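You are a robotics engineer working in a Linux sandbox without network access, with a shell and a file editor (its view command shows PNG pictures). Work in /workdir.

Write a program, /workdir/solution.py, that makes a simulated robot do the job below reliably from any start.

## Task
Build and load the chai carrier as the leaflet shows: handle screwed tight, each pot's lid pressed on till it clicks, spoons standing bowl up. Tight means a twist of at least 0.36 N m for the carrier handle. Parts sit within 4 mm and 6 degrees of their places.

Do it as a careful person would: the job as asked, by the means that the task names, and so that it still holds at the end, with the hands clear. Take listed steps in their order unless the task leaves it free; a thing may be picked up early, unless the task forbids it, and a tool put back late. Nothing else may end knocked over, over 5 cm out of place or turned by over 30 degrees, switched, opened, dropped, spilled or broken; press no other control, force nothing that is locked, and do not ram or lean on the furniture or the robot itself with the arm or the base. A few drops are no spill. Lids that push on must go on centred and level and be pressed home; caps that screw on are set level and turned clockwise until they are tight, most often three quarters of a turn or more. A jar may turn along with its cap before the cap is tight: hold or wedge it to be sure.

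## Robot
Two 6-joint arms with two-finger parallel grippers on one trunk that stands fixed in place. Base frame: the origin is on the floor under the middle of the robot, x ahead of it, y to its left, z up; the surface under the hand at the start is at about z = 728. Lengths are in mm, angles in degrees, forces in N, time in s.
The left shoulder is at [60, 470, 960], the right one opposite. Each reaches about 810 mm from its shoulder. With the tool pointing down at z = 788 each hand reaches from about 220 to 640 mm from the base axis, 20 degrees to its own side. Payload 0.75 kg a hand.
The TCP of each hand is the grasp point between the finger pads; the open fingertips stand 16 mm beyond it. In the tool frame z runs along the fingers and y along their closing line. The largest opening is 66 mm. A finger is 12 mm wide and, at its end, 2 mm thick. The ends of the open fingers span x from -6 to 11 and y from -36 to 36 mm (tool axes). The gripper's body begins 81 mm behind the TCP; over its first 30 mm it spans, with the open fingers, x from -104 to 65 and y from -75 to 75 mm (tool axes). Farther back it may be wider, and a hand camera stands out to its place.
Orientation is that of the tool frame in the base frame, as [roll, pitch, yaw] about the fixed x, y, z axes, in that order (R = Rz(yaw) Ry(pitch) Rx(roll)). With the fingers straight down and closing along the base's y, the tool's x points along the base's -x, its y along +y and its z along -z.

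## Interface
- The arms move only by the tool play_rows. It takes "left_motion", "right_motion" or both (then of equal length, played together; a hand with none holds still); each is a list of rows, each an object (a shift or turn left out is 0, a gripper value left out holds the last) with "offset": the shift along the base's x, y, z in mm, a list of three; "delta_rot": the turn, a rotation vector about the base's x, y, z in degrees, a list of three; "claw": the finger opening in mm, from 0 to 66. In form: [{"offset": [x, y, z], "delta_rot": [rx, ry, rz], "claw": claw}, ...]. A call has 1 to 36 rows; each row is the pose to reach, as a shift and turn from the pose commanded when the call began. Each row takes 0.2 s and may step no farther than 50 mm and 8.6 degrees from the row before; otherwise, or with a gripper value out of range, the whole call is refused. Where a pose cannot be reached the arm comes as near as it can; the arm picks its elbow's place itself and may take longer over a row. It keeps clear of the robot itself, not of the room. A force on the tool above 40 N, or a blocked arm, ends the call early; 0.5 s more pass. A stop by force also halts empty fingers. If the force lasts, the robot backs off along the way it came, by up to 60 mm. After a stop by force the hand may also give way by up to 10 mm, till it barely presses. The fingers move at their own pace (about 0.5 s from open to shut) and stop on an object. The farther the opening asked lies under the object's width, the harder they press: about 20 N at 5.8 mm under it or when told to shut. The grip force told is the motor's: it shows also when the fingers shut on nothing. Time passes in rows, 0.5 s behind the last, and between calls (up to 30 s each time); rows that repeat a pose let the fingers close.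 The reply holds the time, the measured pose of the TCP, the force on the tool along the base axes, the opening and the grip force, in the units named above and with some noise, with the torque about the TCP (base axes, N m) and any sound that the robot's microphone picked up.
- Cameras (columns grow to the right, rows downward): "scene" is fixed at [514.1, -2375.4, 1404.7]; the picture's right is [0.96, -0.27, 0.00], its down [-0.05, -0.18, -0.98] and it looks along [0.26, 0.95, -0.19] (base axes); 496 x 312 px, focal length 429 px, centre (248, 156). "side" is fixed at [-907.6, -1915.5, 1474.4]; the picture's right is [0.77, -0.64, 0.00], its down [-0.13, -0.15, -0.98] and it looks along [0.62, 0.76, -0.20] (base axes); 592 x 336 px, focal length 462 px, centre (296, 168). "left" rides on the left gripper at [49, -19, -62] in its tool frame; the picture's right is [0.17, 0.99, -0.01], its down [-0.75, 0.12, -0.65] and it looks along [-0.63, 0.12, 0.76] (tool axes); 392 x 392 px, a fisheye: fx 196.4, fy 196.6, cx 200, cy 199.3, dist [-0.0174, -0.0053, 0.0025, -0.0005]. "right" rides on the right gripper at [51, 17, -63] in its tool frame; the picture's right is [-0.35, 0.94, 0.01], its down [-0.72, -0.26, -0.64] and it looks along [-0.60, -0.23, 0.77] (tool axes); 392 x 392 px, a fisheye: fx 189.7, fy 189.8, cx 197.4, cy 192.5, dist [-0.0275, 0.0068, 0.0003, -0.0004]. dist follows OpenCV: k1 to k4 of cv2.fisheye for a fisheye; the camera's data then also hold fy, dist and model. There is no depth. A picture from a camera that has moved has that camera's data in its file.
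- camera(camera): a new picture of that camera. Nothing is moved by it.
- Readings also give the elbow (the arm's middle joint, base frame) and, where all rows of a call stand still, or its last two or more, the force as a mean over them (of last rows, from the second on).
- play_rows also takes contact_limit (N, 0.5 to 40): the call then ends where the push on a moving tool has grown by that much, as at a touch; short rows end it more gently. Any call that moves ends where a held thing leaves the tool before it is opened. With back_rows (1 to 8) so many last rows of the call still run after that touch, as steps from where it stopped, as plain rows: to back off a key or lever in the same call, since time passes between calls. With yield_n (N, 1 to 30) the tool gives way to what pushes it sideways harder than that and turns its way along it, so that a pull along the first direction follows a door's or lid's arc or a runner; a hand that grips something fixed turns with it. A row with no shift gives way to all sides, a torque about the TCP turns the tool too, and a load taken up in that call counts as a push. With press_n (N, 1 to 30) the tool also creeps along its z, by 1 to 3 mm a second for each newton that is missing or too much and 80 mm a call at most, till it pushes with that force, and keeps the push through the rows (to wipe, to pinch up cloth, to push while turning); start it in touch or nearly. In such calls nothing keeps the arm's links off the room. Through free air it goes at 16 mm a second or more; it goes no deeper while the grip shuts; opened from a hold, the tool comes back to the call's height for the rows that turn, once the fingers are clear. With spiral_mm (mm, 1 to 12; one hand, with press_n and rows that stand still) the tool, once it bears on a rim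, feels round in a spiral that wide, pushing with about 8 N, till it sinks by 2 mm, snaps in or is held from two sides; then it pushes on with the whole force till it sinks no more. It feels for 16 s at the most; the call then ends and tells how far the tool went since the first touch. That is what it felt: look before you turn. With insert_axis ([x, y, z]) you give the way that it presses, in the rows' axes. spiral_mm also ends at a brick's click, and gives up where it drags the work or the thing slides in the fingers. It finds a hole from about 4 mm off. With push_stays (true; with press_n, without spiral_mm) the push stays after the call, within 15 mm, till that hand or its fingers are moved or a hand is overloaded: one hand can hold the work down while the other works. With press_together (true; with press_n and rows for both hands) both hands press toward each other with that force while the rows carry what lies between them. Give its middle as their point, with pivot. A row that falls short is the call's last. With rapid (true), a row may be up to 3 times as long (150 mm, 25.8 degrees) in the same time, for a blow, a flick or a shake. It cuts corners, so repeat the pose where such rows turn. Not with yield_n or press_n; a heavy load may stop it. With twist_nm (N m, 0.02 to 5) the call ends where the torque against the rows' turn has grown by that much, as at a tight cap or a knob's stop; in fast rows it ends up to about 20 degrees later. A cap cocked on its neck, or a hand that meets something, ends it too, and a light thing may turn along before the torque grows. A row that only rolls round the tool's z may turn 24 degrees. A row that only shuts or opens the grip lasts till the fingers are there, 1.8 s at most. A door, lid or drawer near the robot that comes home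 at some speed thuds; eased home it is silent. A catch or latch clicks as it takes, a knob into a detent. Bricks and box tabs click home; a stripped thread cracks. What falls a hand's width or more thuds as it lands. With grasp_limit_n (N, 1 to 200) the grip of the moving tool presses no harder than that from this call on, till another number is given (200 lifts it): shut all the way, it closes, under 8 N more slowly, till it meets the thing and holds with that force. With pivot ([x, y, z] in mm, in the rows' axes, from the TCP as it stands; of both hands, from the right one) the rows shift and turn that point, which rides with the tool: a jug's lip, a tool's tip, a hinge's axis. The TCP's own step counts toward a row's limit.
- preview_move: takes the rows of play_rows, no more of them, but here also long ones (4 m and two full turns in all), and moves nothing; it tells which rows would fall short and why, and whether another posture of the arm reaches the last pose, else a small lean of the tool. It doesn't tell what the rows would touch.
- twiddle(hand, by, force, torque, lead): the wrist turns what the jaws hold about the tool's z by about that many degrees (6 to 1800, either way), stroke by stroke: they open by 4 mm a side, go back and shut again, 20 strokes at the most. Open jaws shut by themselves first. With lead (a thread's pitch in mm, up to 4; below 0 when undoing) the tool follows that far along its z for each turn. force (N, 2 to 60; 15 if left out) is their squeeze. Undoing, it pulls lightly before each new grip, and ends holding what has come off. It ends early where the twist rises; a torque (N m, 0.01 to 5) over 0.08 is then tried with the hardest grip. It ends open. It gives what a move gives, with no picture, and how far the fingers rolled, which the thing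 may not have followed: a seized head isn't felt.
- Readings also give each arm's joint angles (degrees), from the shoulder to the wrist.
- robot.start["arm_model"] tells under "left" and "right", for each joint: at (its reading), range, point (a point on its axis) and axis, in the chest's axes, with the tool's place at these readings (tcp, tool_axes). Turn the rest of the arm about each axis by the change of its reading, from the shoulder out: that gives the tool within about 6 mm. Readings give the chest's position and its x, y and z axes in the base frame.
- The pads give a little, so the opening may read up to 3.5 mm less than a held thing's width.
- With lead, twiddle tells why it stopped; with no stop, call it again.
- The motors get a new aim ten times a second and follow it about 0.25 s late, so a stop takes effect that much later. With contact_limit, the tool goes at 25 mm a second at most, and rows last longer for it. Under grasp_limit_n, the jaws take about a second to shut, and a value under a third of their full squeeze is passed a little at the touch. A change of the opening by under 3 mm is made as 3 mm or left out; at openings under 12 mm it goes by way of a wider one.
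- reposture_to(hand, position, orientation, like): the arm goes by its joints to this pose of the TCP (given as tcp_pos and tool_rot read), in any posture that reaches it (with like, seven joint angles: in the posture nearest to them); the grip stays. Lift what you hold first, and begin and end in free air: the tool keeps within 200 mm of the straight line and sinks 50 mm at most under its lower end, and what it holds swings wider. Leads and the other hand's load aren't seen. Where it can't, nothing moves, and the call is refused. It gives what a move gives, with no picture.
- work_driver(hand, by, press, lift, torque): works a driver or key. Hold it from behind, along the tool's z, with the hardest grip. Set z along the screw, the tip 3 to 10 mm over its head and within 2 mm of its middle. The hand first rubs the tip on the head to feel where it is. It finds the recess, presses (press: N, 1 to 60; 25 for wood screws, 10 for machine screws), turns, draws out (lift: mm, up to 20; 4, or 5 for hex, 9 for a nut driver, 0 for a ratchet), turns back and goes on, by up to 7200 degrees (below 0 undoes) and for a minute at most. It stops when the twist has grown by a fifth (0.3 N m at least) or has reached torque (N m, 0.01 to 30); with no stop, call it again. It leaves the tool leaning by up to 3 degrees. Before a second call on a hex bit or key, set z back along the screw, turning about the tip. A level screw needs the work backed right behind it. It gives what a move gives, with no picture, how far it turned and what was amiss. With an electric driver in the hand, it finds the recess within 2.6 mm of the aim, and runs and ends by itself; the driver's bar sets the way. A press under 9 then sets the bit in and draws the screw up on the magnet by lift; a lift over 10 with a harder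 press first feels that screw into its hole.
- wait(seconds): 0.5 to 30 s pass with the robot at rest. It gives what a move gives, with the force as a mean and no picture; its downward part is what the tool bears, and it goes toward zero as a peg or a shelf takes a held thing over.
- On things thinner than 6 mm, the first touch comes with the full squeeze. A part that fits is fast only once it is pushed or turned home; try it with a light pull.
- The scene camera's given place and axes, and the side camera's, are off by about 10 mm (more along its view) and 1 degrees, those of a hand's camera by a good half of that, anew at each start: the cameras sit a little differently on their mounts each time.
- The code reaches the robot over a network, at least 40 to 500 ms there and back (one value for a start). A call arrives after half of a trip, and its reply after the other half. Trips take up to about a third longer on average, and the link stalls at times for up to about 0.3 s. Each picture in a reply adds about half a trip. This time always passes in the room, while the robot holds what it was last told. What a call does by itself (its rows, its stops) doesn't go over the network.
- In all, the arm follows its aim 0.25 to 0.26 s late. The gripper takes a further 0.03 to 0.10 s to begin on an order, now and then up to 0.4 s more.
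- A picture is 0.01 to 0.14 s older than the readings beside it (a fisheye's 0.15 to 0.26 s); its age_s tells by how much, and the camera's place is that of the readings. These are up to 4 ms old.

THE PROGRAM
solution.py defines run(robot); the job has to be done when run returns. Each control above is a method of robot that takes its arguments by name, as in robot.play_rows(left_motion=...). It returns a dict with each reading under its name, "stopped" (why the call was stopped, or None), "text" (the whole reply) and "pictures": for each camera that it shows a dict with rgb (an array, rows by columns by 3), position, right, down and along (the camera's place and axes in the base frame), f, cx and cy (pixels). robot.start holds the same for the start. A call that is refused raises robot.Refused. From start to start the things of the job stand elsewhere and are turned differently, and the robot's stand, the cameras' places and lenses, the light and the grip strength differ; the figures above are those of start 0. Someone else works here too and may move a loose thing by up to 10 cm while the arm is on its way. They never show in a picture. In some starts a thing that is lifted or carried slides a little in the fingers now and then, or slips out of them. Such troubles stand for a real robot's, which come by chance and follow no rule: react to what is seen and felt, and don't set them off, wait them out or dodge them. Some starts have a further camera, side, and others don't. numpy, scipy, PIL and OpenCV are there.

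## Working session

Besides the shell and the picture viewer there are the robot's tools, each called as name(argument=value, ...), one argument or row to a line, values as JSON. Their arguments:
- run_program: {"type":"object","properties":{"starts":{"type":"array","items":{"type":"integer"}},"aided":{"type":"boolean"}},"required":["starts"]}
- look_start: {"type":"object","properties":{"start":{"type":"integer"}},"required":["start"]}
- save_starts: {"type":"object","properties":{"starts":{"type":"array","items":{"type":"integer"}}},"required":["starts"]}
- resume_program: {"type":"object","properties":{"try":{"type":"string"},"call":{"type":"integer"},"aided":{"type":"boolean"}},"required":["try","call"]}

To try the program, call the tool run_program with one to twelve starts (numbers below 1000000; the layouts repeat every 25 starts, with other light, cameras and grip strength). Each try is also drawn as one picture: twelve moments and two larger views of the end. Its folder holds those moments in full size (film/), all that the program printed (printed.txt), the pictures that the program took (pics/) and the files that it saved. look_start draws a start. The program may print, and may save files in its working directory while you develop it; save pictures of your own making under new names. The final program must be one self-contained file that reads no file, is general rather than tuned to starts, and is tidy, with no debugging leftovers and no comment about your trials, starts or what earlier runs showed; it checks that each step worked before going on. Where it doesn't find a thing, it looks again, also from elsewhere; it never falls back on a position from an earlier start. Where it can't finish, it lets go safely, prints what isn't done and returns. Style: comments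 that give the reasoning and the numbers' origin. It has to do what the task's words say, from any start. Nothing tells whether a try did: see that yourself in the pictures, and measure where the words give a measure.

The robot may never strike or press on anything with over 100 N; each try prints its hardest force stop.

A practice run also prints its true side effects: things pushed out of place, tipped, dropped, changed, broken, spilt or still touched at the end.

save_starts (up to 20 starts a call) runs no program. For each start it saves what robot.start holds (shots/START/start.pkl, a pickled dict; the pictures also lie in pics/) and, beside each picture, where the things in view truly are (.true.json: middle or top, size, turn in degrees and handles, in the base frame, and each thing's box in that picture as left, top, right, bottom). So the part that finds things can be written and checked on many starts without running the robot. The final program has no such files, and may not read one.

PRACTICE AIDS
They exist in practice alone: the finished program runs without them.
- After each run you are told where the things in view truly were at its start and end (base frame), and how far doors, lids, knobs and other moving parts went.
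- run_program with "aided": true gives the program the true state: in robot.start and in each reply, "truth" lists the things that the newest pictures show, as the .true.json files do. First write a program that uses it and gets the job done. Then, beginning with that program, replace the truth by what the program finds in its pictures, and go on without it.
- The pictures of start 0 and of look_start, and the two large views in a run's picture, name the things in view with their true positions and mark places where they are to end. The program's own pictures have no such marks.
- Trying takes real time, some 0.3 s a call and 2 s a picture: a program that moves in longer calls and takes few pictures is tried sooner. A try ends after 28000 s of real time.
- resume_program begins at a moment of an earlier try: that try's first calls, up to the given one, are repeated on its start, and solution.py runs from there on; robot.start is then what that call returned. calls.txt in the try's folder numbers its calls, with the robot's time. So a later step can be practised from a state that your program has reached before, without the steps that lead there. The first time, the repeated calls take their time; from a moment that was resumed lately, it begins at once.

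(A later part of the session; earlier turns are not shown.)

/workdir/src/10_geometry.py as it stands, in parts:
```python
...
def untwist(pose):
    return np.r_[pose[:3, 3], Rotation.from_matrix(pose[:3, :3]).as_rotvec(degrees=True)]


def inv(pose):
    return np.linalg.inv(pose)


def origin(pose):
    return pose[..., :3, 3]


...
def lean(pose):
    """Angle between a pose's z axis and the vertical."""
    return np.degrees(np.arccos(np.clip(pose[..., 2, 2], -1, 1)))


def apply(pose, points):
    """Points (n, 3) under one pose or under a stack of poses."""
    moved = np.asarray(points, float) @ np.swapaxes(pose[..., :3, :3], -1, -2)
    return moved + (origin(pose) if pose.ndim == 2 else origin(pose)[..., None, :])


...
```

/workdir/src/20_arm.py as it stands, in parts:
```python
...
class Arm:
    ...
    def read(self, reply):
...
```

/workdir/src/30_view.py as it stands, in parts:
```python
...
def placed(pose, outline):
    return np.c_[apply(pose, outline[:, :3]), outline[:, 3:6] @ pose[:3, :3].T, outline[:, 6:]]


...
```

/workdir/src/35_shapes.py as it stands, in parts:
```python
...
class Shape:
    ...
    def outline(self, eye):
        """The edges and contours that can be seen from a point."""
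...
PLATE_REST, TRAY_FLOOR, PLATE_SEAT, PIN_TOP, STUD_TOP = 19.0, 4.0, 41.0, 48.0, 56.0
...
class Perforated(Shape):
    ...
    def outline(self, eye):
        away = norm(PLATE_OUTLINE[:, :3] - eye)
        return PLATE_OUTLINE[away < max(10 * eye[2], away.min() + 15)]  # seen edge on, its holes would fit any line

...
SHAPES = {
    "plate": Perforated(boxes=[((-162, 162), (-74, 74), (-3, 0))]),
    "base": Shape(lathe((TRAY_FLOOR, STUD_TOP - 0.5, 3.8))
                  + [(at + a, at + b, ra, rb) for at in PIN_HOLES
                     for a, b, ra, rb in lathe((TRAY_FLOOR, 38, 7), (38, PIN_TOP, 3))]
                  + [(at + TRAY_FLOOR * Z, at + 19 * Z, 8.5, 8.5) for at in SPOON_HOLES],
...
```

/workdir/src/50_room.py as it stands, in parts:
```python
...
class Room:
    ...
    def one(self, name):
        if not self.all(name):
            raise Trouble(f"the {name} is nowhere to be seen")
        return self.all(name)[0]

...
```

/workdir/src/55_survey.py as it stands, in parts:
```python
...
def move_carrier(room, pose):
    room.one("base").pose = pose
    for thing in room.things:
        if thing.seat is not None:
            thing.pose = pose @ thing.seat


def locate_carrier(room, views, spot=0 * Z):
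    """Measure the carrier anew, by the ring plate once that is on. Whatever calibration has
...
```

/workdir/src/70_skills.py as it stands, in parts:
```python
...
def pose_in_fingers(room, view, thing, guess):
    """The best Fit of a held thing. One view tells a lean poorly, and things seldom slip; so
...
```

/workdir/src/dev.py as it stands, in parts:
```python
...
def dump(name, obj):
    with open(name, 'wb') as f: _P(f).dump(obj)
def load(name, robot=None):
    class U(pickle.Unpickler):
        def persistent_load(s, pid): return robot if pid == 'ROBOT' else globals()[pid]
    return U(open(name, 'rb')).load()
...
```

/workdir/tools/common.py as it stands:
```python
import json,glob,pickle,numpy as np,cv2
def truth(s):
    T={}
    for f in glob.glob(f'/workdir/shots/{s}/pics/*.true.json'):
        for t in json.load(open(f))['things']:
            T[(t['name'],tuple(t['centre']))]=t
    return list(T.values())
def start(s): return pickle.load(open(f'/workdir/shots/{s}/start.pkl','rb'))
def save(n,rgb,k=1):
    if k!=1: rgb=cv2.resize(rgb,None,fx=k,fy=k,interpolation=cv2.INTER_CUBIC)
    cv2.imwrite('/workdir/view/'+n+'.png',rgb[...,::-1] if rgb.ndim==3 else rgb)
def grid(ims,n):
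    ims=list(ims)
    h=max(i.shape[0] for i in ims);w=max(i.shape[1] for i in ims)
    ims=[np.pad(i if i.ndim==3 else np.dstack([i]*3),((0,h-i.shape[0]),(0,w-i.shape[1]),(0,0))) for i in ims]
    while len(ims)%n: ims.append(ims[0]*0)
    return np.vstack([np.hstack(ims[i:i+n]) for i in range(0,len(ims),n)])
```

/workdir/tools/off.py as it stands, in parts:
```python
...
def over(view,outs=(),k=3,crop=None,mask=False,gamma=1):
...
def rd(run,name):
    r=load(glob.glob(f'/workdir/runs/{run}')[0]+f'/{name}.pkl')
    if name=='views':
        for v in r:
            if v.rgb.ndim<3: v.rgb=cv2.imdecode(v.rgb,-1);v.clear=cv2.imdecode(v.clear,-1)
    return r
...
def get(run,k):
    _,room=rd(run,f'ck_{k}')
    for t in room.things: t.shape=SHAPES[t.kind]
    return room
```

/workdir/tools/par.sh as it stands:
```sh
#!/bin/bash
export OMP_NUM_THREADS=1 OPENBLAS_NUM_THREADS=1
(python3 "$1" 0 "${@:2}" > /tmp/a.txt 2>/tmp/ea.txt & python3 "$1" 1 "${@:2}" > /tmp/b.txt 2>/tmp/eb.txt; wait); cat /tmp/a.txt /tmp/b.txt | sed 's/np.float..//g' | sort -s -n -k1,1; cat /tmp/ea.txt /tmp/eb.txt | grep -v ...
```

View /workdir/runs/078_start1003/film.png

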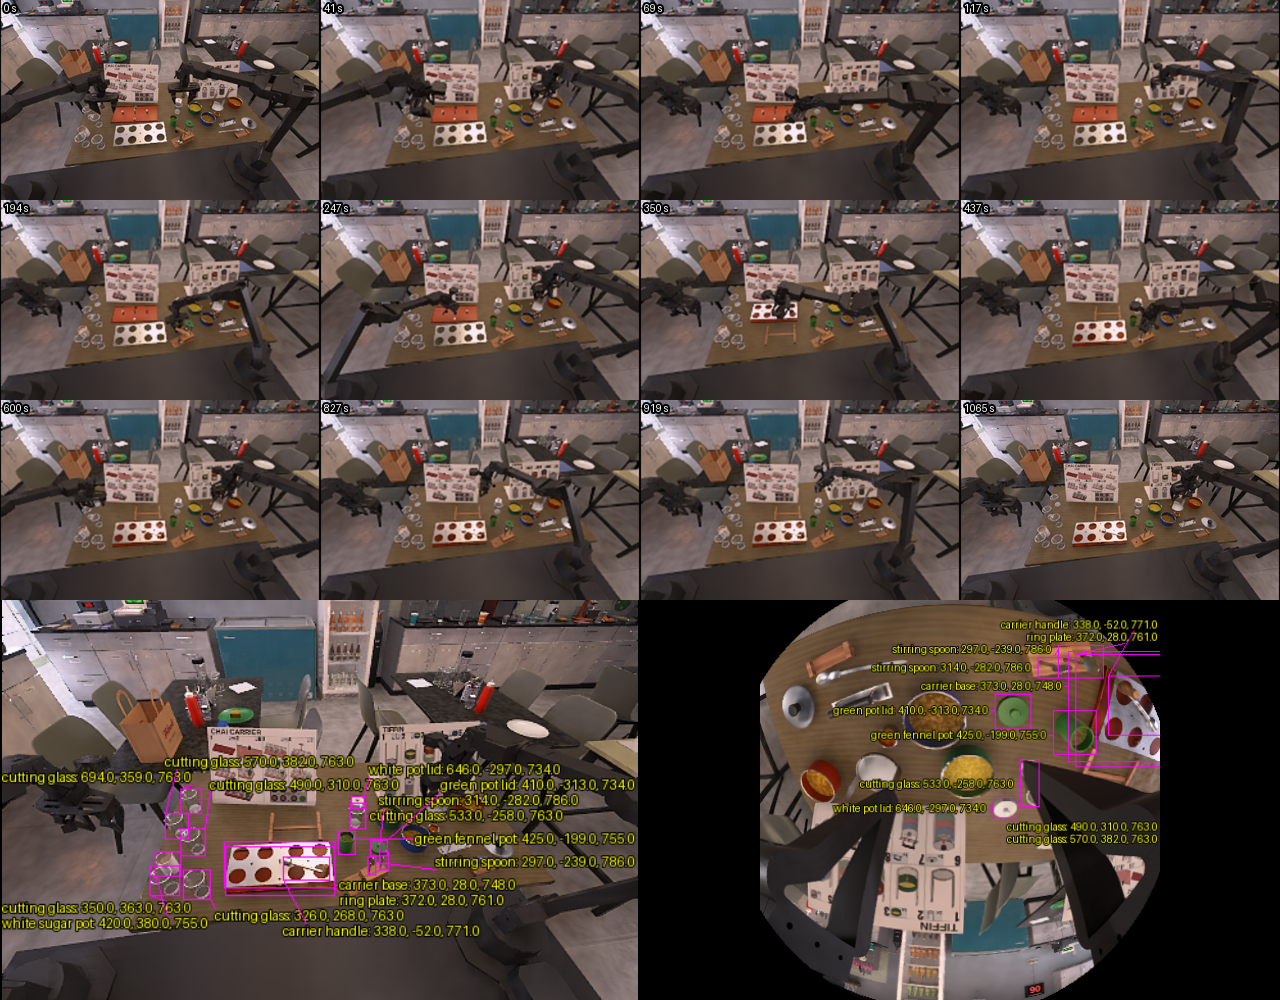

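```bash
cd /workdir/tools && cat > x.py <<'E'
from off import *
run='078_start1003';V=rd(run,'views');R=rd(run,'rec')
ims=[]
for i in (68,69,70,71,72,73):
    v=V[i];o=[]
    for r in R:
        if r[0] in('hold','seen','carrier') and r[3][0]==i:
            k=r[3][1].split()[-1];p=r[3][2];o.append(placed(p,SHAPES[k].outline(apply(inv(p),v.eye))))
            if k=='handle': H=inv(v.tool)@p; print(i,r[0],untwist(H),origin(p),lean(p))
    ims.append(over(v,o,k=4,crop=(apply(v.tool,[20,0,110]),65)))
save('a',grid(ims,3))
L=rd(run,'log')
for l in L:
    if 234<=l[0]<=254: print(l[0],l[1],l[3]['right_tcp_pos'],l[3]['right_tool_rot'],l[3]['right_wrist_force'],l[3]['right_gripper_width'],l[3]['right_grip_force'],l[3]['right_joint angles'])
E
python3 x.py; cd ..; grep -h -B3 "INSPECT handle" runs/0[4-7]*/printed.txt | grep "down True" | sed 's/.*True//' | tr -s ' ' | cut -c1-60 | tr '\n' ';' | cut -c1-5000
```

```text
68 seen [  38.02    3.4   179.43    1.5  -164.83    1.27] [ 272.22 -210.57  724.88] 0.6753988312065392
69 hold [  33.38   -0.21  132.14    0.14 -167.06   -0.03] [ 272.48 -208.37  756.58] 0.7196346526710085
70 hold [  33.2    -0.55  131.94    0.31 -166.93   -0.36] [371.46  28.6  790.6 ] 0.5820546280859837
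71 hold [  30.2    -0.27  132.01    1.59 -168.17    0.4 ] [372.67  32.07 794.92] 1.413344028852409
73 seen [  28.62    0.73  185.28   -1.03 -169.25   -0.41] [370.91  31.45 764.12] 1.6304454080017694
 [ 1.2 -0.8 0.3] [(array([-2.9, -1.2]), 47.0, 3)]; [ 0.6 -0.9 0.7] [(array([-6.1, -2.9]), 47.0, 5)]; [-0.6 0. -2.9] [(array([-0., 0.]), 47.0, 0)]; [ 0.6 -0.4 -2.6] [(array([ 0., -0.]), 47.0, 0)]; [ 1.5 -0.7 -1.6] [(array([0., 0.]), 47.0, 0)]; [ 1.3 -1.2 -1.7] [(array([0., 0.]), 47.0, 0)]; [1.1 0.9 1.6] [(array([0., 0.]), 47.0, 0)]; [ 0.3 -0.6 0.8] [(array([0., 0.]), 47.0, 0)]; [-0.4 0.5 -0. ] [(array([-1.9, -2.1]), 47.0, 2)]; [0.7 0.7 0.5] [(array([-0., 0.]), 47.0, 0)]; [0.2 0.3 0.7] [(array([-2.5, -1.4]), 47.0, 2)]; [-0.2 0.3 -0.4] [(array([0., 0.]), 47.0, 0)]; [-0.6 -2.2 -1.4] [(array([0., 0.]), 47.0, 0)]; [-0.3 -1.6 -2.2] [(array([0., 0.]), 47.0, 0)]; [ 1. -0.2 0.9] [(array([0., 0.]), 46.0, 0)]; [1. 0.7 0.8] [(array([-0., 0.]), 47.0, 0)]; [-0.5 0.3 0.4] [(array([0., 0.]), 47.0, 0)]; [0.7 0.3 0. ] [(array([-0., 0.]), 47.0, 0)]; [ 0.9 0.1 -0.8] [(array([0., 0.]), 47.0, 0)]; [ 1.7 0.2 -0.6] [(array([0., 0.]), 47.0, 0)]; [1.4 0.2 0.7] [(array([2. , 0.9]), 47.0, 2)]; [0.8 0.4 0.3] [(array([0., 0.]), 47.0, 0)]; [ 0.9 -1. -0.1] [(array([0., 0.]), 47.0, 0)]; [-0.6 -0.4 -0.7] [(array([0., 0.]), 47.0, 0)]; [0.4 0. 1. ] [(array([-0., 0.]), 47.0, 0)]; [0.8 0.4 0.1] [(array([0., 0.]), 47.0, 0)]; [ 1.6 -0.8 -0.8] [(array([-0., 0.]), 47.0, 0)]; [-0.1 -0.4 -0.7] [(array([-0., 0.]), 47.0, 0)]; [ 1.2 -0.2 0.5] [(array([0., 0.]), 47.0, 0)]; [ 2.8 0.2 -0.8] [(array([0., 0.]), 46.0, 0)]; [ 0.5 -0.1 -0.3] [(array([-0., 0.]), 47.0, 0)]; [ 0.7 0.2 -0.6] [(array([0., 0.]), 47.0, 0)]; [-0.2 -1.1 -1.1] [(array([-0., 0.]), 47.0, 0)]; [1.1 0.3 1.6] [(array([-1. , 0.1]), 47.0, 0)]; [ 0.6 -0.4 -0.5] [(array([0.,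 1.]), 47.0, 0)]; [ 0.9 0.6 -1.1] [(array([0., 0.]), 47.0, 0)]; [ 1.4 0.2 -0.2] [(array([-0., 0.]), 47.0, 0)]; [ 0.9 -0.5 0.3] [(array([0., 0.]), 47.0, 0)]; [0.4 0.8 1.3] [(array([-2.5, -1.4]), 47.0, 2)]; [-0.1 0. 0.7] [(array([0., 0.]), 47.0, 0)]; [0.7 0.7 1.2] [(array([-0., 0.]), 47.0, 0)]; [ 0.2 1. -0.9] [(array([0., 0.]), 47.0, 0)]; [0.2 0.4 0.4] [(array([0., 0.]), 47.0, 0)]; [-0.2 0.3 2. ] [(array([ 1.2, -1.9]), 47.0, 2)]; [1.2 1.2 0.6] [(array([0., 0.]), 47.0, 0)]; [0.3 0.1 1.3] [(array([0., 0.]), 47.0, 0)]; [-0.4 -0.2 0.1] [(array([0., 0.]), 47.0, 0)]; [ 1.1 -0.3 -0.7] [(array([ 0., -0.]), 46.0, 0)]; [1.2 0.4 2.2] [(array([0., 0.]), 47.0, 0)]; [ 0.6 -0.1 -0.6] [(array([0., 0.]), 47.0, 0)]; [ 0.9 0.4 -0. ] [(array([0., 0.]), 47.0, 0)]; [ 0.6 -0.1 2. ] [(array([0., 0.]), 47.0, 0)]; [ 0.6 -0.5 0. ] [(array([0., 0.]), 47.0, 0)]; [-0.3 0.1 -0.9] [(array([-0., 0.]), 47.0, 0)]; [-0.5 0.5 -0.7] [(array([0., 0.]), 47.0, 0)]; [ 0.9 -0.3 0.1] [(array([-0., 0.]), 46.0, 0)]; [-0.2 0.6 0.1] [(array([-0., -0.]), 47.0, 0)]; [ 0.2 -0.7 2. ] [(array([0., 0.]), 47.0, 0)]; [-0.2 -1.3 0. ] [(array([-0., 0.]), 47.0, 0)]; [-0.2 1.2 0.9] [(array([0., 0.]), 47.0, 0)]; [0.4 0.8 1. ] [(array([0., 0.]), 47.0, 0)]; [ 1. -0.9 1.1] [(array([-0., 0.]), 47.0, 0)]; [ 0.5 0.1 -0.9] [(array([0., 0.]), 47.0, 0)]; [-0.5 0.4 1. ] [(array([-0.7, 0.7]), 47.0, 0)]; [0.4 0.3 0.2] [(array([0., 0.]), 47.0, 0)]; [-0.7 0.6 -0.8] [(array([0., 0.]), 47.0, 0)]; [ 0.4 -0.5 1.6] [(array([-0.7, 0.7]), 47.0, 1)]; [1.1 0.1 0.5] [(array([0., 0.]), 46.0, 0)]; [ 0.6 -0.2 0.4] [(array([0., 0.]), 47.0, 0)]; [ 0.6 -1.1 -1.4] [(array([0., 0.]), 47.0, 0)]; [ 0.9 -0. -0.1] [(array([0., 0.]), 47.0, 0)]; [ 0.1 -0.1 0.8] [(array([0., 0.]), 46.0, 0)]; [ 0.9 0.2 -0.2] [(array([0., 0.]), 47.0, 0)]; [-0.2 0.2 -1.2] [(array([-0.2, 1.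 ]), 47.0, 0)]; [1.5 0.6 0.6] [(array([0., 0.]), 47.0, 0)]; [ 1. -0.2 -1.4] [(array([-0., 0.]), 47.0, 0)]; [ 0.6 -0.7 -0.1] [(array([-0., 0.]), 47.0, 0)]; [ 0.1 -2. -1.5] [(array([0., 0.]), 47.0, 0)]; [-0.1 0.5 1.6] [(array([ 0., -0.]), 47.0, 0)]; [-0.9 0.8 0.8] [(array([0., 0.]), 47.0, 0)]; [0.9 0.4 0.4] [(array([0., 0.]), 47.0, 0)]; [ 1. 0.4 -0.1] [(array([0., 0.]), 46.0, 0)]; [0.1 0.5 1. ] [(array([0., 0.]), 47.0, 0)]; [ 1. -0.2 0.5] [(array([0., 0.]), 47.0, 0)]; [ 1.2 0.9 -1.7] [(array([0., 0.]), 47.0, 0)]; [ 1.1 0.4 -0.6] [(array([-0., 0.]), 47.0, 0)]; [ 0.4 -1.2 -1.1] [(array([0., 0.]), 47.0, 0)]; [ 0.2 1. -0.5] [(array([-0., 0.]), 47.0, 0)]; [ 1.1 -0.8 -1.3] [(array([ 0., -0.]), 47.0, 0)]; [ 0.6 0.9 -0.8] [(array([0., 0.]), 47.0, 0)]; [ 0.3 -0.5 -1. ] [(array([-1., 0.]), 46.0, 0)]; [ 0.9 -0.3 -0.3] [(array([-0., 0.]), 47.0, 0)]; [ 1. 0.9 -1.2] [(array([-0., 0.]), 46.0, 0)]; [-0.3 0.1 -0.3] [(array([-0., 0.]), 46.0, 0)]; [ 0.3 -1.9 0.9] [(array([-1. , -0.1]), 47.0, 0)]; [ 1.1 -0.2 0.8] [(array([0., 0.]), 47.0, 0)]; [ 1.2 0.1 -0.3] [(array([0., 0.]), 47.0, 0)]; [ 0.1 0.8 -1. ] [(array([0., 0.]), 47.0, 0)]; [-0.2 1.7 -0.6] [(array([0., 0.]), 47.0, 0)]; [0.7 0.7 0.3] [(array([-1.6, -2.3]), 47.0, 3)]; [-0.1 -0.1 1.2] [(array([0., 0.]), 47.0, 0)]; [ 0.4 0.6 -0.2] [(array([ 1. , -0.2]), 46.0, 0)]; [-0.5 0.9 -0.6] [(array([-0., 0.]), 47.0, 0)]; [ 0.5 -0.1 -1.5] [(array([0., 0.]), 47.0, 0)]; [ 0.6 -1.4 -0.9] [(array([0., 0.]), 47.0, 0)]; [ 1.1 -0. -0.9] [(array([0., 0.]), 47.0, 0)]; [ 0.2 -0.7 0.4] [(array([0., 0.]), 47.0, 0)]; [ 1.2 -1. 1.1] [(array([0., 0.]), 47.Traceback (most recent call last):
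  File "/workdir/tools/x.py", line 14, in <module>
    if 234<=l[0]<=254: print(l[0],l[1],l[3]['right_tcp_pos'],l[3]['right_tool_rot'],l[3]['right_wrist_force'],l[3]['right_gripper_width'],l[3]['right_grip_force'],l[3]['right_joint angles'])
                                       ~~~~^^^^^^^^^^^^^^^^^
KeyError: 'right_tcp_pos'
```

View /workdir/view/a.png

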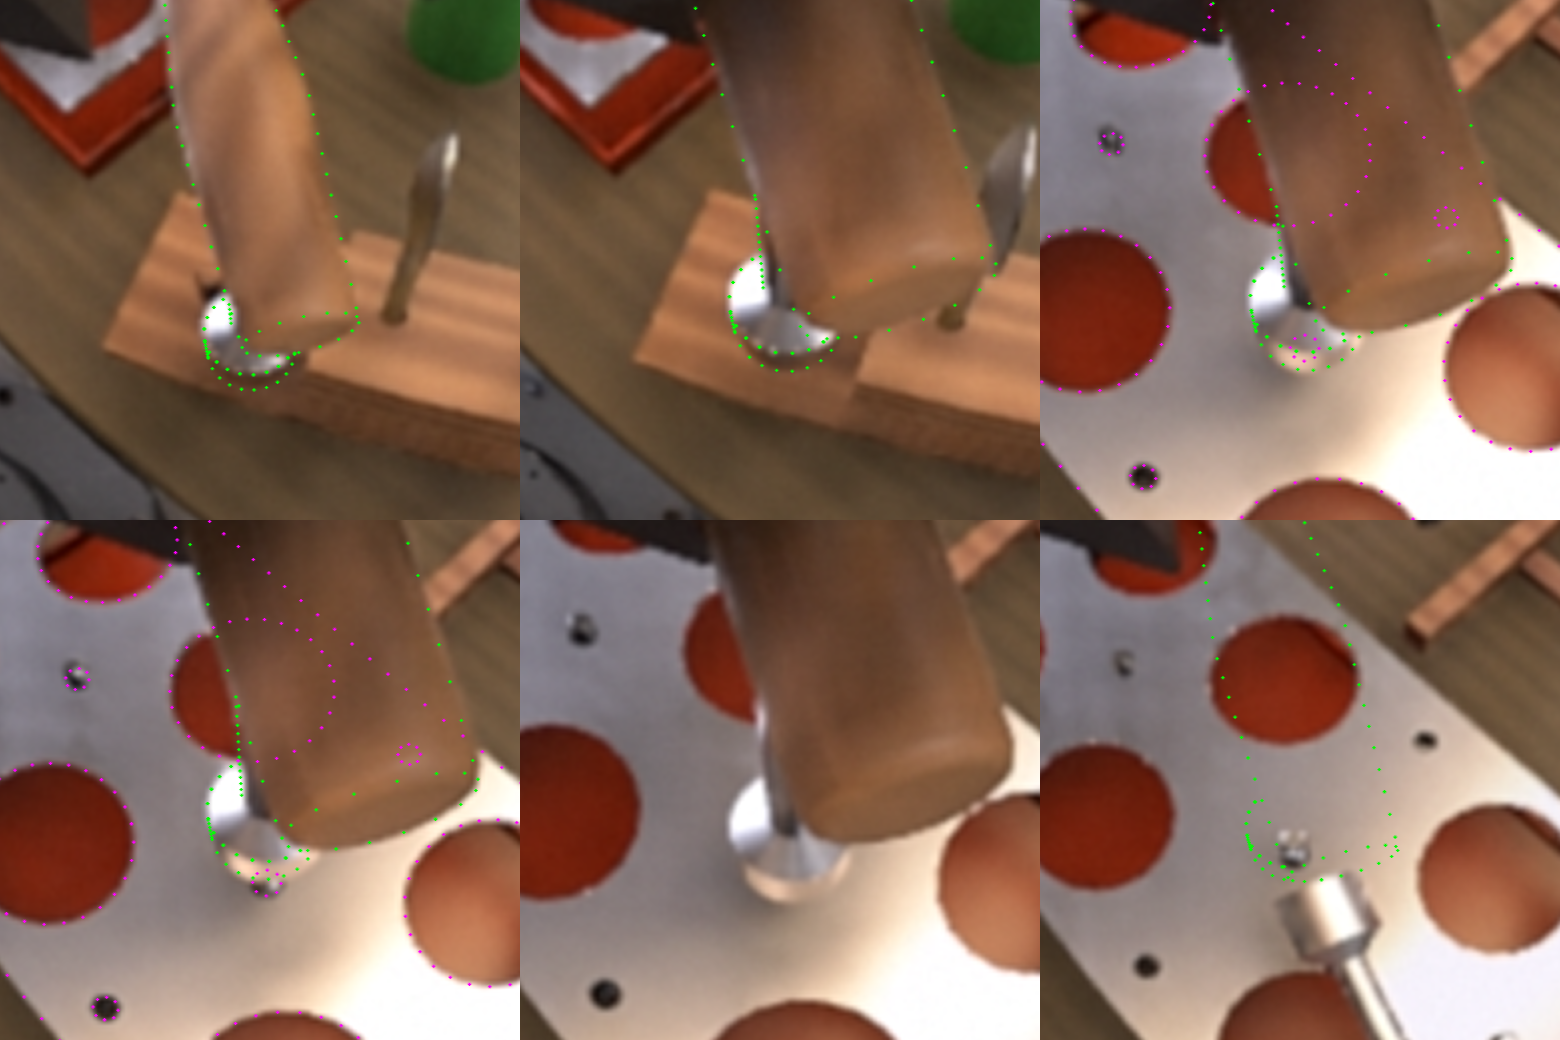

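```bash
cd /workdir/tools && cat > x.py <<'E'
from off import *
import off,re
off.note=lambda *a:None
k=int(sys.argv[1])
if k==0:
  for l in rd('078_start1003','log'):
    if 234<=l[0]<=254 and l[1]!='camera': print(l[0],l[3]['right_tcp_pos'],l[3]['right_tool_rot'],l[3]['right_wrist_force'],l[3]['right_gripper_width'],l[3]['right_grip_force'])
out=[]
for f in sorted(glob.glob('/workdir/runs/0[567]*/ck_3.pkl'))[k::2]:
    run=f.split('/')[-2];T=open(f'/workdir/runs/{run}/printed.txt').read()
    if 'CHECKPOINT 3 ' not in T: continue
    T=T.split('CHECKPOINT 3 ')[1].split('INSPECT handle')[0]
    m=re.findall(r'\[(\d+)/(\d+)\] down True \[([^\]]*)\]',T)
    if not m: continue
    call,n,o=int(m[-1][0]),int(m[-1][1]),np.array(m[-1][2].split(),float)
    V=load(f'/workdir/runs/{run}/views.pkl');R=rd(run,'rec');room=get(run,3)
    h=[r for r in R if r[0]=='hold' and r[3][0]<n-1][-1];c=[r for r in R if r[0]=='carrier' and r[3][0]<n-1][-1]
    if h[3][1]!='handle': continue
    H=inv(V[h[3][0]].tool)@h[3][2];v=V[n-1]
    L=[l for l in rd(run,'log') if l[0]==call-1][0];side=[s for s in('left','right') if s+'_motion' in L[2]][0]
    out.append((run,v,H,c[3][2],room,o,L[3][side+'_wrist_force'][2]))
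dump(f'/tmp/hd{k}.pkl',out)
E
./par.sh x.py; cat > x.py <<'E'
from off import *
import off
off.note=lambda *a:None
k=int(sys.argv[1])
for run,v,H,P,room,o,Fz in load(f'/tmp/hd{k}.pkl'):
    v.rgb=cv2.imdecode(v.rgb,-1);v.clear=cv2.imdecode(v.clear,-1)
    h=room.one('handle');move_carrier(room,P@inv(room.one('plate').seat))
    f=pose_in_fingers(room,v,h,v.tool@H);h.pose=f.pose
    s=locate_carrier(room,[v],STUD_TOP*Z);B=inv(room.one('base').pose)
    print(run[:3],run[9:],'t',round(180-lean(v.tool)),'z',round(origin(inv(H))[2]),'o',o[2],'F',Fz,'|',round(origin(B@v.tool@H)[2],1),origin(B@f.pose).round(1),round(f.share,2),int(s))
E
./par.sh x.py | tr -s ' ' | sort -k6,6n
```

```text
235 [374.7, 32.9, 910.4] [-178.4, 12.8, -121.1] [11.2, 19.6, -1.0] 18.9 33.3
236 [376.2, 34.2, 914.3] [-178.6, 13.5, -121.5] [7.8, 11.2, -3.5] 18.9 33.2
237 [377.0, 32.4, 914.2] [-178.1, 13.2, -121.3] [4.1, 7.9, -6.2] 18.9 33.6
238 [376.2, 33.1, 916.0] [-178.4, 13.0, -121.4] [-0.8, -2.4, -7.8] 18.9 32.3
239 [376.4, 33.7, 910.0] [-178.4, 13.6, -121.4] [11.0, 19.0, -0.8] 18.9 33.0
240 [373.9, 32.2, 897.5] [-178.4, 11.8, -121.2] [2.2, 4.3, -5.9] 17.0 33.1
241 [374.3, 33.5, 896.5] [-178.6, 12.9, -121.4] [9.1, 14.7, -0.8] 17.0 32.9
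242 [373.5, 33.8, 923.0] [-178.5, 13.0, -121.1] [0.9, -0.4, -8.9] 17.0 33.5
243 [375.9, 33.7, 927.6] [-178.4, 13.2, -121.1] [3.1, 4.8, -5.3] 17.0 33.0
245 [371.9, 33.4, 912.7] [-178.1, 12.0, -120.7] [2.2, 2.8, 2.7] 17.0 33.0
246 [370.1, 32.9, 911.0] [-177.8, 11.6, -120.2] [13.8, 22.4, 0.5] 17.0 33.7
247 [371.7, 31.8, 912.7] [-177.8, 11.9, -120.2] [13.0, 22.0, 0.4] 17.0 33.0
248 [371.8, 31.6, 911.7] [-177.8, 11.7, -120.7] [-11.3, -17.5, -3.9] 17.0 33.2
249 [372.5, 32.4, 911.7] [-177.8, 11.7, -120.8] [-8.5, -14.6, -2.9] 17.0 33.1
250 [373.5, 33.2, 905.7] [-177.7, 12.2, -120.2] [7.3, 12.7, 9.3] 16.8 33.0
251 [374.1, 34.4, 903.7] [-177.8, 12.9, -120.5] [5.5, 8.3, 11.1] 16.5 33.3
253 [373.5, 33.1, 899.4] [-177.7, 12.2, -120.5] [1.2, 2.8, 3.8] 28.6 0.1
254 [367.2, 25.0, 948.4] [-177.7, 12.2, -120.4] [0.8, 0.2, -7.2] 28.6 0.1
 ret = ret.dtype.type(ret / rcount)
 self.count, self.in_view = int(seen.sum()), seen.mean()
numpy/_core/_methods.py:144: RuntimeWarning: invalid value encountered in scalar divide
/workdir/src/30_view.py:203: RuntimeWarning: Mean of empty slice.
050 179 t 80 z 61 o -0.6 F 8.6 | 45.2 [-1. 0.9 45.1] 0.84 1
050 181 t 55 z 62 o 1.6 F 9.9 | 46.2 [-0.5 0.9 46.4] 0.95 1
074 249 t 70 z 62 o -0.3 F 10.1 | 45.7 [ 0.8 0.4 45.7] 0.89 1
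050 184 t 56 z 65 o -1.1 F 6.2 | 44.8 [ 0.4 0.3 44.6] 0.96 1
050 183 t 62 z 66 o -6.0 F 2.8 | 39.8 [-9.5 0.9 43.8] 0.58 1
051 197 t 75 z 66 o 0.1 F 7.5 | 46.3 [ 0.8 -0.4 46.4] 0.79 1
050 187 t 70 z 68 o 1.3 F 8.4 | 47.3 [ 1.3 1.5 47.3] 0.8 1
051 208 t 61 z 69 o -0.0 F 3.6 | 45.8 [-0.6 0.7 45.9] 0.92 1
052 206 t 64 z 69 o 0.1 F 7.8 | 46.2 [-1. 0.6 46.2] 0.85 1
052 211 t 69 z 69 o 0.9 F 7.9 | 46.5 [ 0.8 0.7 46.4] 0.95 1
050 175 t 64 z 70 o 0.5 F 7.4 | 46.3 [ 1. 1.4 46.2] 0.8 1
074 242 t 90 z 71 o -0.9 F 7.4 | 44.9 [ 1.5 1.1 46.3] 0.85 1
067 80 t 78 z 72 o -1.3 F 7.8 | 44.9 [-0.6 0.6 45.1] 0.74 1
068 80 t 81 z 72 o 0.3 F 6.6 | 46.1 [-0.6 1.1 46.1] 0.81 1
074 247 t 77 z 72 o -0.8 F 5.5 | 44.4 [-0. 1. 44.5] 0.84 1
078 1002 t 56 z 73 o 0.1 F 7.4 | 46.2 [-0.8 -0.5 46.1] 0.98 1
064 217 t 83 z 74 o 0.8 F 7.3 | 46.6 [-0.2 0.3 46.5] 0.96 1
068 232 t 58 z 74 o -0.3 F 5.6 | 45.4 [ 0.3 0.4 45.3] 0.88 1
051 191 t 43 z 75 o -0.9 F 7.4 | 44.9 [-1.7 0.9 45.1] 0.97 1
052 204 t 63 z 75 o -0.7 F 5.4 | 45.3 [-0.7 0.4 45.3] 0.97 1
052 210 t 85 z 75 o 0.0 F 7.1 | 46.4 [ 2.1 0.6 46.4] 0.84 1
058 227 t 56 z 76 o -0.9 F 7.2 | 45.0 [-0. 1.1 45.1] 0.91 1
064 215 t 48 z 76 o -1.4 F 6.5 | 44.9 [ 0.5 0.9 45.1] 0.94 1
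064 914 t 42 z 76 o -0.1 F 6.2 | 46.1 [ 0.9 1.2 46.1] 0.97 1
067 229 t 66 z 76 o -0.6 F 5.8 | 45.5 [ 0.4 0.6 45.5] 0.9 1
068 229 t 65 z 76 o -0.8 F 5.7 | 45.1 [-0.5 0.7 45.1] 0.91 1
074 239 t 42 z 76 o -0.6 F 9.3 | 45.6 [-1.2 -0.2 45.2] 0.92 1
074 243 t 66 z 76 o -0.9 F 7.4 | 45.2 [ 0.6 0.9 45.2] 0.82 1
050 180 t 42 z 77 o -1.1 F 6.0 | 45.0 [ 0.2 0.3 44.3] 0.72 1
064 213 t 73 z 77 o 0.4 F 8.9 | 46.0 [ 0.1 0.9 46. ] 0.79 1
051 192 t 84 z 78 o 0.4 F 6.8 | 46.4 [ 0.3 0.4 46.2] 0.82 1
051 194 t 78 z 78 o 2.0 F 5.2 | 47.4 [-1.1 2.1 46.9] 0.71 1
074 246 t 78 z 78 o 0.1 F 5.7 | 46.0 [ 0.8 -0.6 46.3] 0.86 1
078 1004 t 76 z 78 o 0.5 F 8.1 | 46.5 [-0.7 0.1 46.6] 0.81 1
078 1006 t 77 z 78 o 0.6 F 8.8 | 46.4 [-1. 0.3 46.3] 0.81 1
051 189 t 57 z 79 o 0.7 F 6.2 | 46.5 [ 1.9 0.9 46.5] 0.88 1
058 822 t 78 z 79 o 0.2 F 6.4 | 46.6 [ 1.1 0.6 46.6] 0.69 1
067 222 t 80 z 79 o 0.8 F 8.7 | 46.2 [ 1.3 1. 46.5] 0.87 1
052 200 t 66 z 80 o 2.0 F 8.8 | 46.9 [ 1.3 1.2 46.9] 0.87 1
064 212 t 76 z 80 o 0.5 F 7.1 | 46.4 [ 1.3 0.8 46.4] 0.84 1
068 236 t 71 z 80 o 0.9 F 9.1 | 46.6 [ 0.2 1. 46.8] 0.79 1
050 186 t 72 z 81 o 0.3 F 7.0 | 46.3 [ 0.5 -0. 46.3] 0.86 1
051 190 t 64 z 81 o 1.2 F 8.1 | 46.8 [ 1. 1.1 46.8] 0.84 1
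058 252 t 55 z 81 o 1.0 F 6.8 | 46.8 [ 0.2 -0.1 46.8] 0.85 1
067 221 t 56 z 81 o 1.6 F 7.7 | 47.3 [ 2.3 1.2 47.4] 0.81 1
067 225 t 66 z 81 o 1.0 F 8.7 | 47.1 [ 1. 1.2 46.9] 0.83 1
068 237 t 78 z 81 o 0.8 F 7.1 | 46.5 [ 0.1 0.2 46.6] 0.91 1
074 250 t 63 z 81 o 0.5 F 5.0 | 46.6 [ 1.4 0.6 46.7] 0.91 1
078 1000 t 63 z 81 o 0.6 F 7.7 | 46.9 [ 0.7 1.6 46.9] 0.9 1
078 1011 t 73 z 81 o 0.7 F 7.6 | 46.1 [ 0.8 0.8 46.1] 0.78 1
064 893 t 66 z 82 o -1.4 F 6.7 | 45.2 [ 1.1 0.5 45.2] 0.88 1
068 240 t 70 z 82 o -0.6 F 6.2 | 46.1 [ 0.2 1.3 46.5] 0.85 1
059 377 t 67 z 84 o -0.8 F 4.0 | 45.1 [-0.9 -0. 45.2] 0.96 1
067 230 t 85 z 85 o -1.1 F 6.4 | 45.1 [ 1.4 -0.4 45.2] 0.85 1
064 218 t 63 z 86 o -0.2 F 8.6 | 45.9 [ 0.5 0.9 46.1] 0.95 1
074 244 t 77 z 86 o 0.4 F 7.8 | 46.4 [ 1.6 0.6 46.3] 0.81 1
078 1009 t 50 z 87 o -1.0 F 7.2 | 44.8 [ 0.3 0.2 44.8] 0.85 1
051 196 t 55 z 88 o 1.3 F 7.1 | 47.1 [ 0.8 1.5 47.3] 0.79 1
052 205 t 63 z 88 o 0.1 F 8.3 | 46.3 [ 1.8 1.4 46.3] 0.68 1
052 209 t 57 z 88 o 2.0 F 8.6 | 47.6 [ 2.3 1.6 47.5] 0.86 1
078 1008 t 42 z 88 o -1.1 F 4.9 | 45.0 [-0.5 0.1 45. ] 0.97 1
051 199 t 73 z 89 o 2.2 F 8.9 | 48.2 [ 0.8 1.5 46.7] 0.89 1
059 402 t 56 z 89 o 1.6 F 5.7 | 47.6 [ 1.3 1. 47.8] 0.91 1
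064 219 t 70 z 89 o -1.2 F 6.3 | 44.8 [ 0.3 0.2 44.8] 0.9 1
074 234 t 56 z 89 o 1.2 F 8.8 | 47.1 [ 1.9 1.3 47. ] 0.9 1
078 1010 t 69 z 89 o -0.8 F 6.0 | 45.5 [ 0.7 0.7 46.6] 0.94 1
052 201 t 61 z 90 o 0.0 F 6.0 | 46.3 [ 0.7 1.4 45.2] 0.8 1
074 245 t 59 z 90 o 1.1 F 8.8 | 47.4 [ 1.5 1.2 46.8] 0.86 1
078 1005 t 85 z 91 o -0.1 F 5.6 | 46.3 [ 0.8 1.4 46.1] 0.86 1
068 233 t 77 z 92 o -1.2 F 5.2 | 45.0 [-0.8 -0. 45. ] 0.92 1
067 214 t 96 z 94 o -1.5 F 8.0 | 44.1 [ 1.1 -1.4 44.4] 0.73 1
067 226 t 69 z 94 o 0.5 F 5.2 | 46.5 [ 1. 0.9 46.3] 0.85 1
051 195 t 57 z 95 o 0.6 F 7.5 | 46.5 [ 0.4 1.5 46.5] 0.83 1
064 220 t 56 z 95 o 0.6 F 7.3 | 46.9 [-0.2 0.8 46. ] 0.8 1
050 182 t 56 z 96 o -0.5 F 5.8 | 45.3 [ 0.1 0.8 45.1] 0.94 1
051 207 t 57 z 96 o -0.6 F 7.5 | 45.7 [ 0.4 0.6 45.7] 0.88 1
078 1007 t 56 z 96 o -1.0 F 4.3 | 45.1 [ 0.4 0.4 45.1] 0.92 1
052 248 t 63 z 98 o 1.1 F 8.1 | 47.3 [ 1.1 1.5 47.3] 0.82 1
050 176 t 56 z 99 o -0.8 F 5.4 | 45.0 [-0.6 0.5 45.4] 0.88 1
068 231 t 76 z 104 o -1.0 F 6.2 | 43.9 [ 0.3 -0.1 44.6] 0.87 1
074 241 t 76 z 104 o -1.5 F 6.0 | 44.7 [-0.1 0.4 44.7] 0.9 1
052 223 t 89 z 130 o 1.0 F 8.0 | 46.2 [-0.1 0.4 46.3] 0.74 1
050 185 t 91 z 131 o -0.2 F 4.0 | 46.1 [-0.3 1.1 46.2] 0.88 1
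067 223 t 89 z 131 o 0.4 F 6.9 | 46.1 [ 0. 0.5 45.6] 0.85 1
074 235 t 90 z 131 o -0.2 F 4.8 | 45.7 [-0.7 0.9 45.8] 0.87 1
078 1001 t 90 z 131 o 0.6 F 8.2 | 46.1 [ 0.4 0.9 45.8] 0.93 1
064 216 t 89 z 132 o -0.1 F 6.0 | 45.8 [-0.3 0.7 45.8] 0.88 1
067 224 t 90 z 132 o -0.1 F 8.2 | 45.8 [ 0.1 0.9 46. ] 0.91 1
067 55 t 90 z 132 o -0.5 F 6.1 | 44.9 [ 1.1 1.9 44.4] 0.73 1
051 198 t 76 z 133 o -0.7 F 5.7 | 45.1 [-0.3 0.7 45.4] 0.81 1
068 238 t 78 z 133 o -0.3 F 5.6 | 45.4 [-0.2 0.5 45.8] 0.81 1
067 228 t 14 z 134 o -1.7 F 7.4 | 44.0 [-1.1 0.7 44.6] 0.76 1
068 235 t 76 z 134 o -0.3 F 7.8 | 45.9 [-0.7 0.5 45.8] 0.84 1
068 239 t 76 z 134 o -1.0 F 7.3 | 44.9 [ 0.4 0.4 44.7] 0.77 1
078 1003 t 13 z 135 o 3.3 F 11.1 | 49.6 [ 1.1 0.1 50.3] 0.67 1
050 178 t 14 z 136 o -0.3 F 8.9 | 45.7 [-0.9 0.5 45.5] 0.91 1
052 203 t 14 z 137 o -0.9 F 8.9 | 44.7 [-0.8 0.9 45. ] 0.84 1
```

```bash
cd /workdir && sed -n 1,100p src/45_find.py; sed -n 128,182p src/45_find.py
```

```text
# --------------------------------------------------------------------------------------
# Finding things. Seen from anywhere, a level rim falls on the same spot of a plane at its
# own height; so the edges of all views are laid on that plane and searched for the rim.
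# --------------------------------------------------------------------------------------
# The ways a thing can rest: its pose on the table, the height of the rim or contour that is
# searched for, and the turn after which it looks the same. The first is the usual way.
ON_SIDE = turn(0, 90)
RESTS = {
    "plate": [(shift(height * Z), height, 180) for height in (PLATE_REST, PIN_TOP)],
    "base": [(np.eye(4), 10, 180)],
    "sleeve": [(np.eye(4), 34, 0), (shift(11 * Z) @ ON_SIDE, 11, 180)],
    "handle": [(shift(13 * Z) @ turn(0, 91), 11, 360), (shift(3 * Z), BAR_HEIGHT + 3, 180)],
    "glass": [(np.eye(4), 85, 0), (shift(21 * Z) @ turn(0, 85), 25, 360)],
    "pot": [(np.eye(4), 70, 0), (shift(25 * Z) @ ON_SIDE, 25, 360)],
    "lid": [(np.eye(4), 11, 0)],
    "spoon": [(shift(3 * Z) @ ON_SIDE, 3, 360)],
    "rest": [(np.eye(4), 16, 180)],
    "block": [(np.eye(4), 36, 360)],
    "bowl": [(np.eye(4), 51, 0)],
    "leaflet": [(LEANING, 2, 360)],
}
# How far a resting thing may be off: along x, y and z of the room, then about them.
STANDING, LYING = (8, 8, 0.7, 0.1, 0.1, 8), (8, 8, 3, 3, 3, 8)


def laid_flat(views, grid, height):
    """The views' edge field and their darkness against the surroundings, on a level plane.
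    Near and steep views count most."""
    total, weights = 0.0, 0.03
    for view in views:
        tone, clear = view.tone_at(grid + height * Z)
        way = view.eye - grid - height * Z
        weight = np.float32(clear * way[..., 2] / 200 * (200 / norm(way))**4)[..., None]
        stretch = np.maximum(1, norm(way)**1.5 / np.abs(way[..., 2])**0.5 / view.focal[0] / CELL)
        light = tone.max(2) * clear
        dark = blur(light, 9) / (blur(clear, 9) + 1e-3) - blur(light, 2) / (blur(clear, 2) + 1e-3)
        total, weights = total + np.dstack([edge_field(tone, clear, 0.7, 0.03 / stretch), dark]) * weight, weights + weight
    return total / weights


def match(field, outline):
    """How much of a level outline lies on edges along it, with its origin at each cell."""
    half = int(np.abs(outline[:, :2]).max() / CELL) + 4
    angle = 2 * np.radians(bearing(outline[:, 3:6]) + 90)
    span = np.arange(-half, half + 1)[:, None]
    rows, columns = (np.exp(-(span - outline[:, k] / CELL)**2) for k in (0, 1))
    return sum(cv2.filter2D(field[..., k], -1, np.float32(rows * wave(angle) @ columns.T), borderType=cv2.BORDER_CONSTANT)
               for k, wave in enumerate((np.cos, np.sin))) / (np.pi * len(outline))


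def peaks(score, count):
    """The cells of the highest local maxima."""
    found = map(tuple, np.argwhere((score == ndimage.maximum_filter(score, 15)) & (score > 0.05)))
    return sorted(found, key=lambda at: -score[at])[:count]


def guesses(kind, rest, views, grid, table, count, yaws=None):
    """The likeliest poses of a thing that rests in a given way, each with its score."""
    pose, height, period = rest
    shape, field = SHAPES[kind], laid_flat(views, grid, table + height)
    pose = shift(-apply(pose, shape.middle) * [1, 1, 0]) @ pose
    outline = placed(pose, shape.outline(apply(inv(pose), [1, 1, 1e4])))
    outline = outline[np.abs(outline[:, 2] - height) < 8]
    if yaws is None:
        yaws = np.arange(0, period + 0.1, 220 / norm(outline[:, :2]).max())  # steps of 4 mm
    best, turned = np.full(grid.shape[:2], -1.0), np.zeros(grid.shape[:2])
    for yaw in yaws:
        score = match(field, placed(turn(2, yaw), outline))
        turned, best = np.where(score > best, yaw, turned), np.maximum(score, best)
    if kind == "sleeve":  # small and black: its darkness tells more than its rim
        best = best / 2 + ndimage.maximum_filter(laid_flat(views, grid, table + height / 2)[..., 2], 3)
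    return [(best[at], shift(grid[at] + table * Z) @ turn(2, turned[at]) @ pose) for at in peaks(best, count)]


def best_views(thing, views, count=4):
    """The nearest views that have most of a thing in them."""
    points = thing.spheres()[:, :3]
    worth = [view.sees(points).mean()**2 / norm(view.eye - thing.middle) for view in views]
    return [views[i] for i in np.argsort(worth)[::-1][:count] if worth[i] > 0]


def colour_fits(thing, views):
    """Whether the thing has the colour of its name. Against the camera's mean tone, green
    parts have 0.2 more green than red and blue; the sleeve is 0.25 darker, its bore 0.8."""
    def tone_of(local):
        points = apply(thing.pose, np.vstack(local))
        tones = [sample(v.tone, v.project(points))[v.sees(points)] - v.arm.grey for v in views]
        return np.median(np.vstack(tones + [np.zeros(3)]), 0)

    tone = tone_of([piece.mean(0) + 0.7 * (piece - piece.mean(0)) for piece in thing.shape.pieces])
    green = tone @ [-0.5, 1, -0.5] > 0.12
    if thing.kind == "sleeve":  # its top may shine
        return not green and (tone.mean() < -0.15 or tone_of([34 * Z, 33 * Z, 32 * Z]).mean() < -0.6)
    return {"green": green, "white": not green and tone.mean() > -0.2}.get(thing.name.split()[0], True)


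# The share of its outline that a thing shows at the least; wrong spots mostly show half that.
LEAST_SHARE = {"glass": 0.4, "pot": 0.36, "sleeve": 0.5, "handle": 0.45, "rest": 0.4}


    def bowl(eye):
        outline = spoon.shape.outline(eye)
        return outline[outline[:, 2] > 87]

    tries = [refit(Thing("spoon", spoon.pose @ shift(along * Z) @ turn(1, angle) @ shift(-60 * Z)), views, screens)
             for along in (50, 60, 70) for angle in (0, 180)]
    for found in [found for found in tries if found.merit]:
        fit = Fit(bowl, found.pose, best_views(found, views), np.ones(6), (2, 2), screens, found.pose @ shift(BOWL_MIDDLE))
        found.merit = np.sqrt(found.merit * fit.share * min(1, fit.in_view / 0.6) / 0.55)
    return max(tries, key=lambda found: found.merit)


def search(name, views, grid, table, others, ways=1, count=1, yaws=None):
    """Up to `count` things of a name, in the first so many ways of resting, that are seen
    on the grid where none of the others stands."""
    def ranked(pairs):
        """What shows in one view only counts less: it may be anything along that line of sight."""
        return sorted(pairs, key=lambda pair: -(pair[0] + 0.5) * pair[1].merit * (3 + len(best_views(pair[1], views, 2))))

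    kind, tried, found = name.split()[-1], [], []
    for rest in RESTS[kind][:ways]:
        for score, pose in guesses(kind, rest, views, grid, table, count + 6 + grid.size // 40000, yaws):
            thing = Thing(name, pose)
            if not any(other.takes_up(thing.middle, 4) for other in others):
                tried.append((score, refit(thing, views, others)))
    closely = lying_spoon if kind == "spoon" else refit_widely
    tried = [(score, closely(thing, views, others)) for score, thing in ranked(tried)[:count + 4]]
    for _, thing in tried:
        if thing.toppled:  # a round thing then has two straight sides, as much else has
            thing.merit *= min(1, thing.in_view / 0.8) / (1.4 if kind in ROUND else 1)
    tried = ranked(tried)
    record('search', name, [((s + .5) * t.merit, t) for s, t in tried])  #DEV
    for _, thing in tried:
        if thing.merit > 1 and not any(other.takes_up(thing.middle, 15) for other in found):
            found.append(thing)
    return found[:count]


POT_ENDS = np.array([shift(69.3 * Z), shift(1 * Z) @ turn(0, 180)])


def hollow(end, views):
    """Over 0 if that end of a pot is its mouth. How much darker than its rim it is and how
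    uneven add up to 0.1 to 0.35 for the bottom, and to 0.45 to 1 for the mouth."""
    votes = 0.0
    for view in views:
        facing = unit(apply(inv(end), view.eye))[2]
        tone, clear = view.tone_at(apply(end, np.vstack([ring(0, radius, 24)[:, :3] for radius in (23.3, 7, 12, 17)])))
        if facing > 0.15 and clear.all():
            dark, light = np.percentile(tone[24:].mean(1), (12, 90))
            votes += facing * np.clip(np.median(tone[:24].mean(1)) + light - 2 * dark - 0.4, -0.25, 0.25)
            note('hollow', facing, np.median(tone[:24].mean(1)) + light - 2 * dark)  #DEV
    return votes
```

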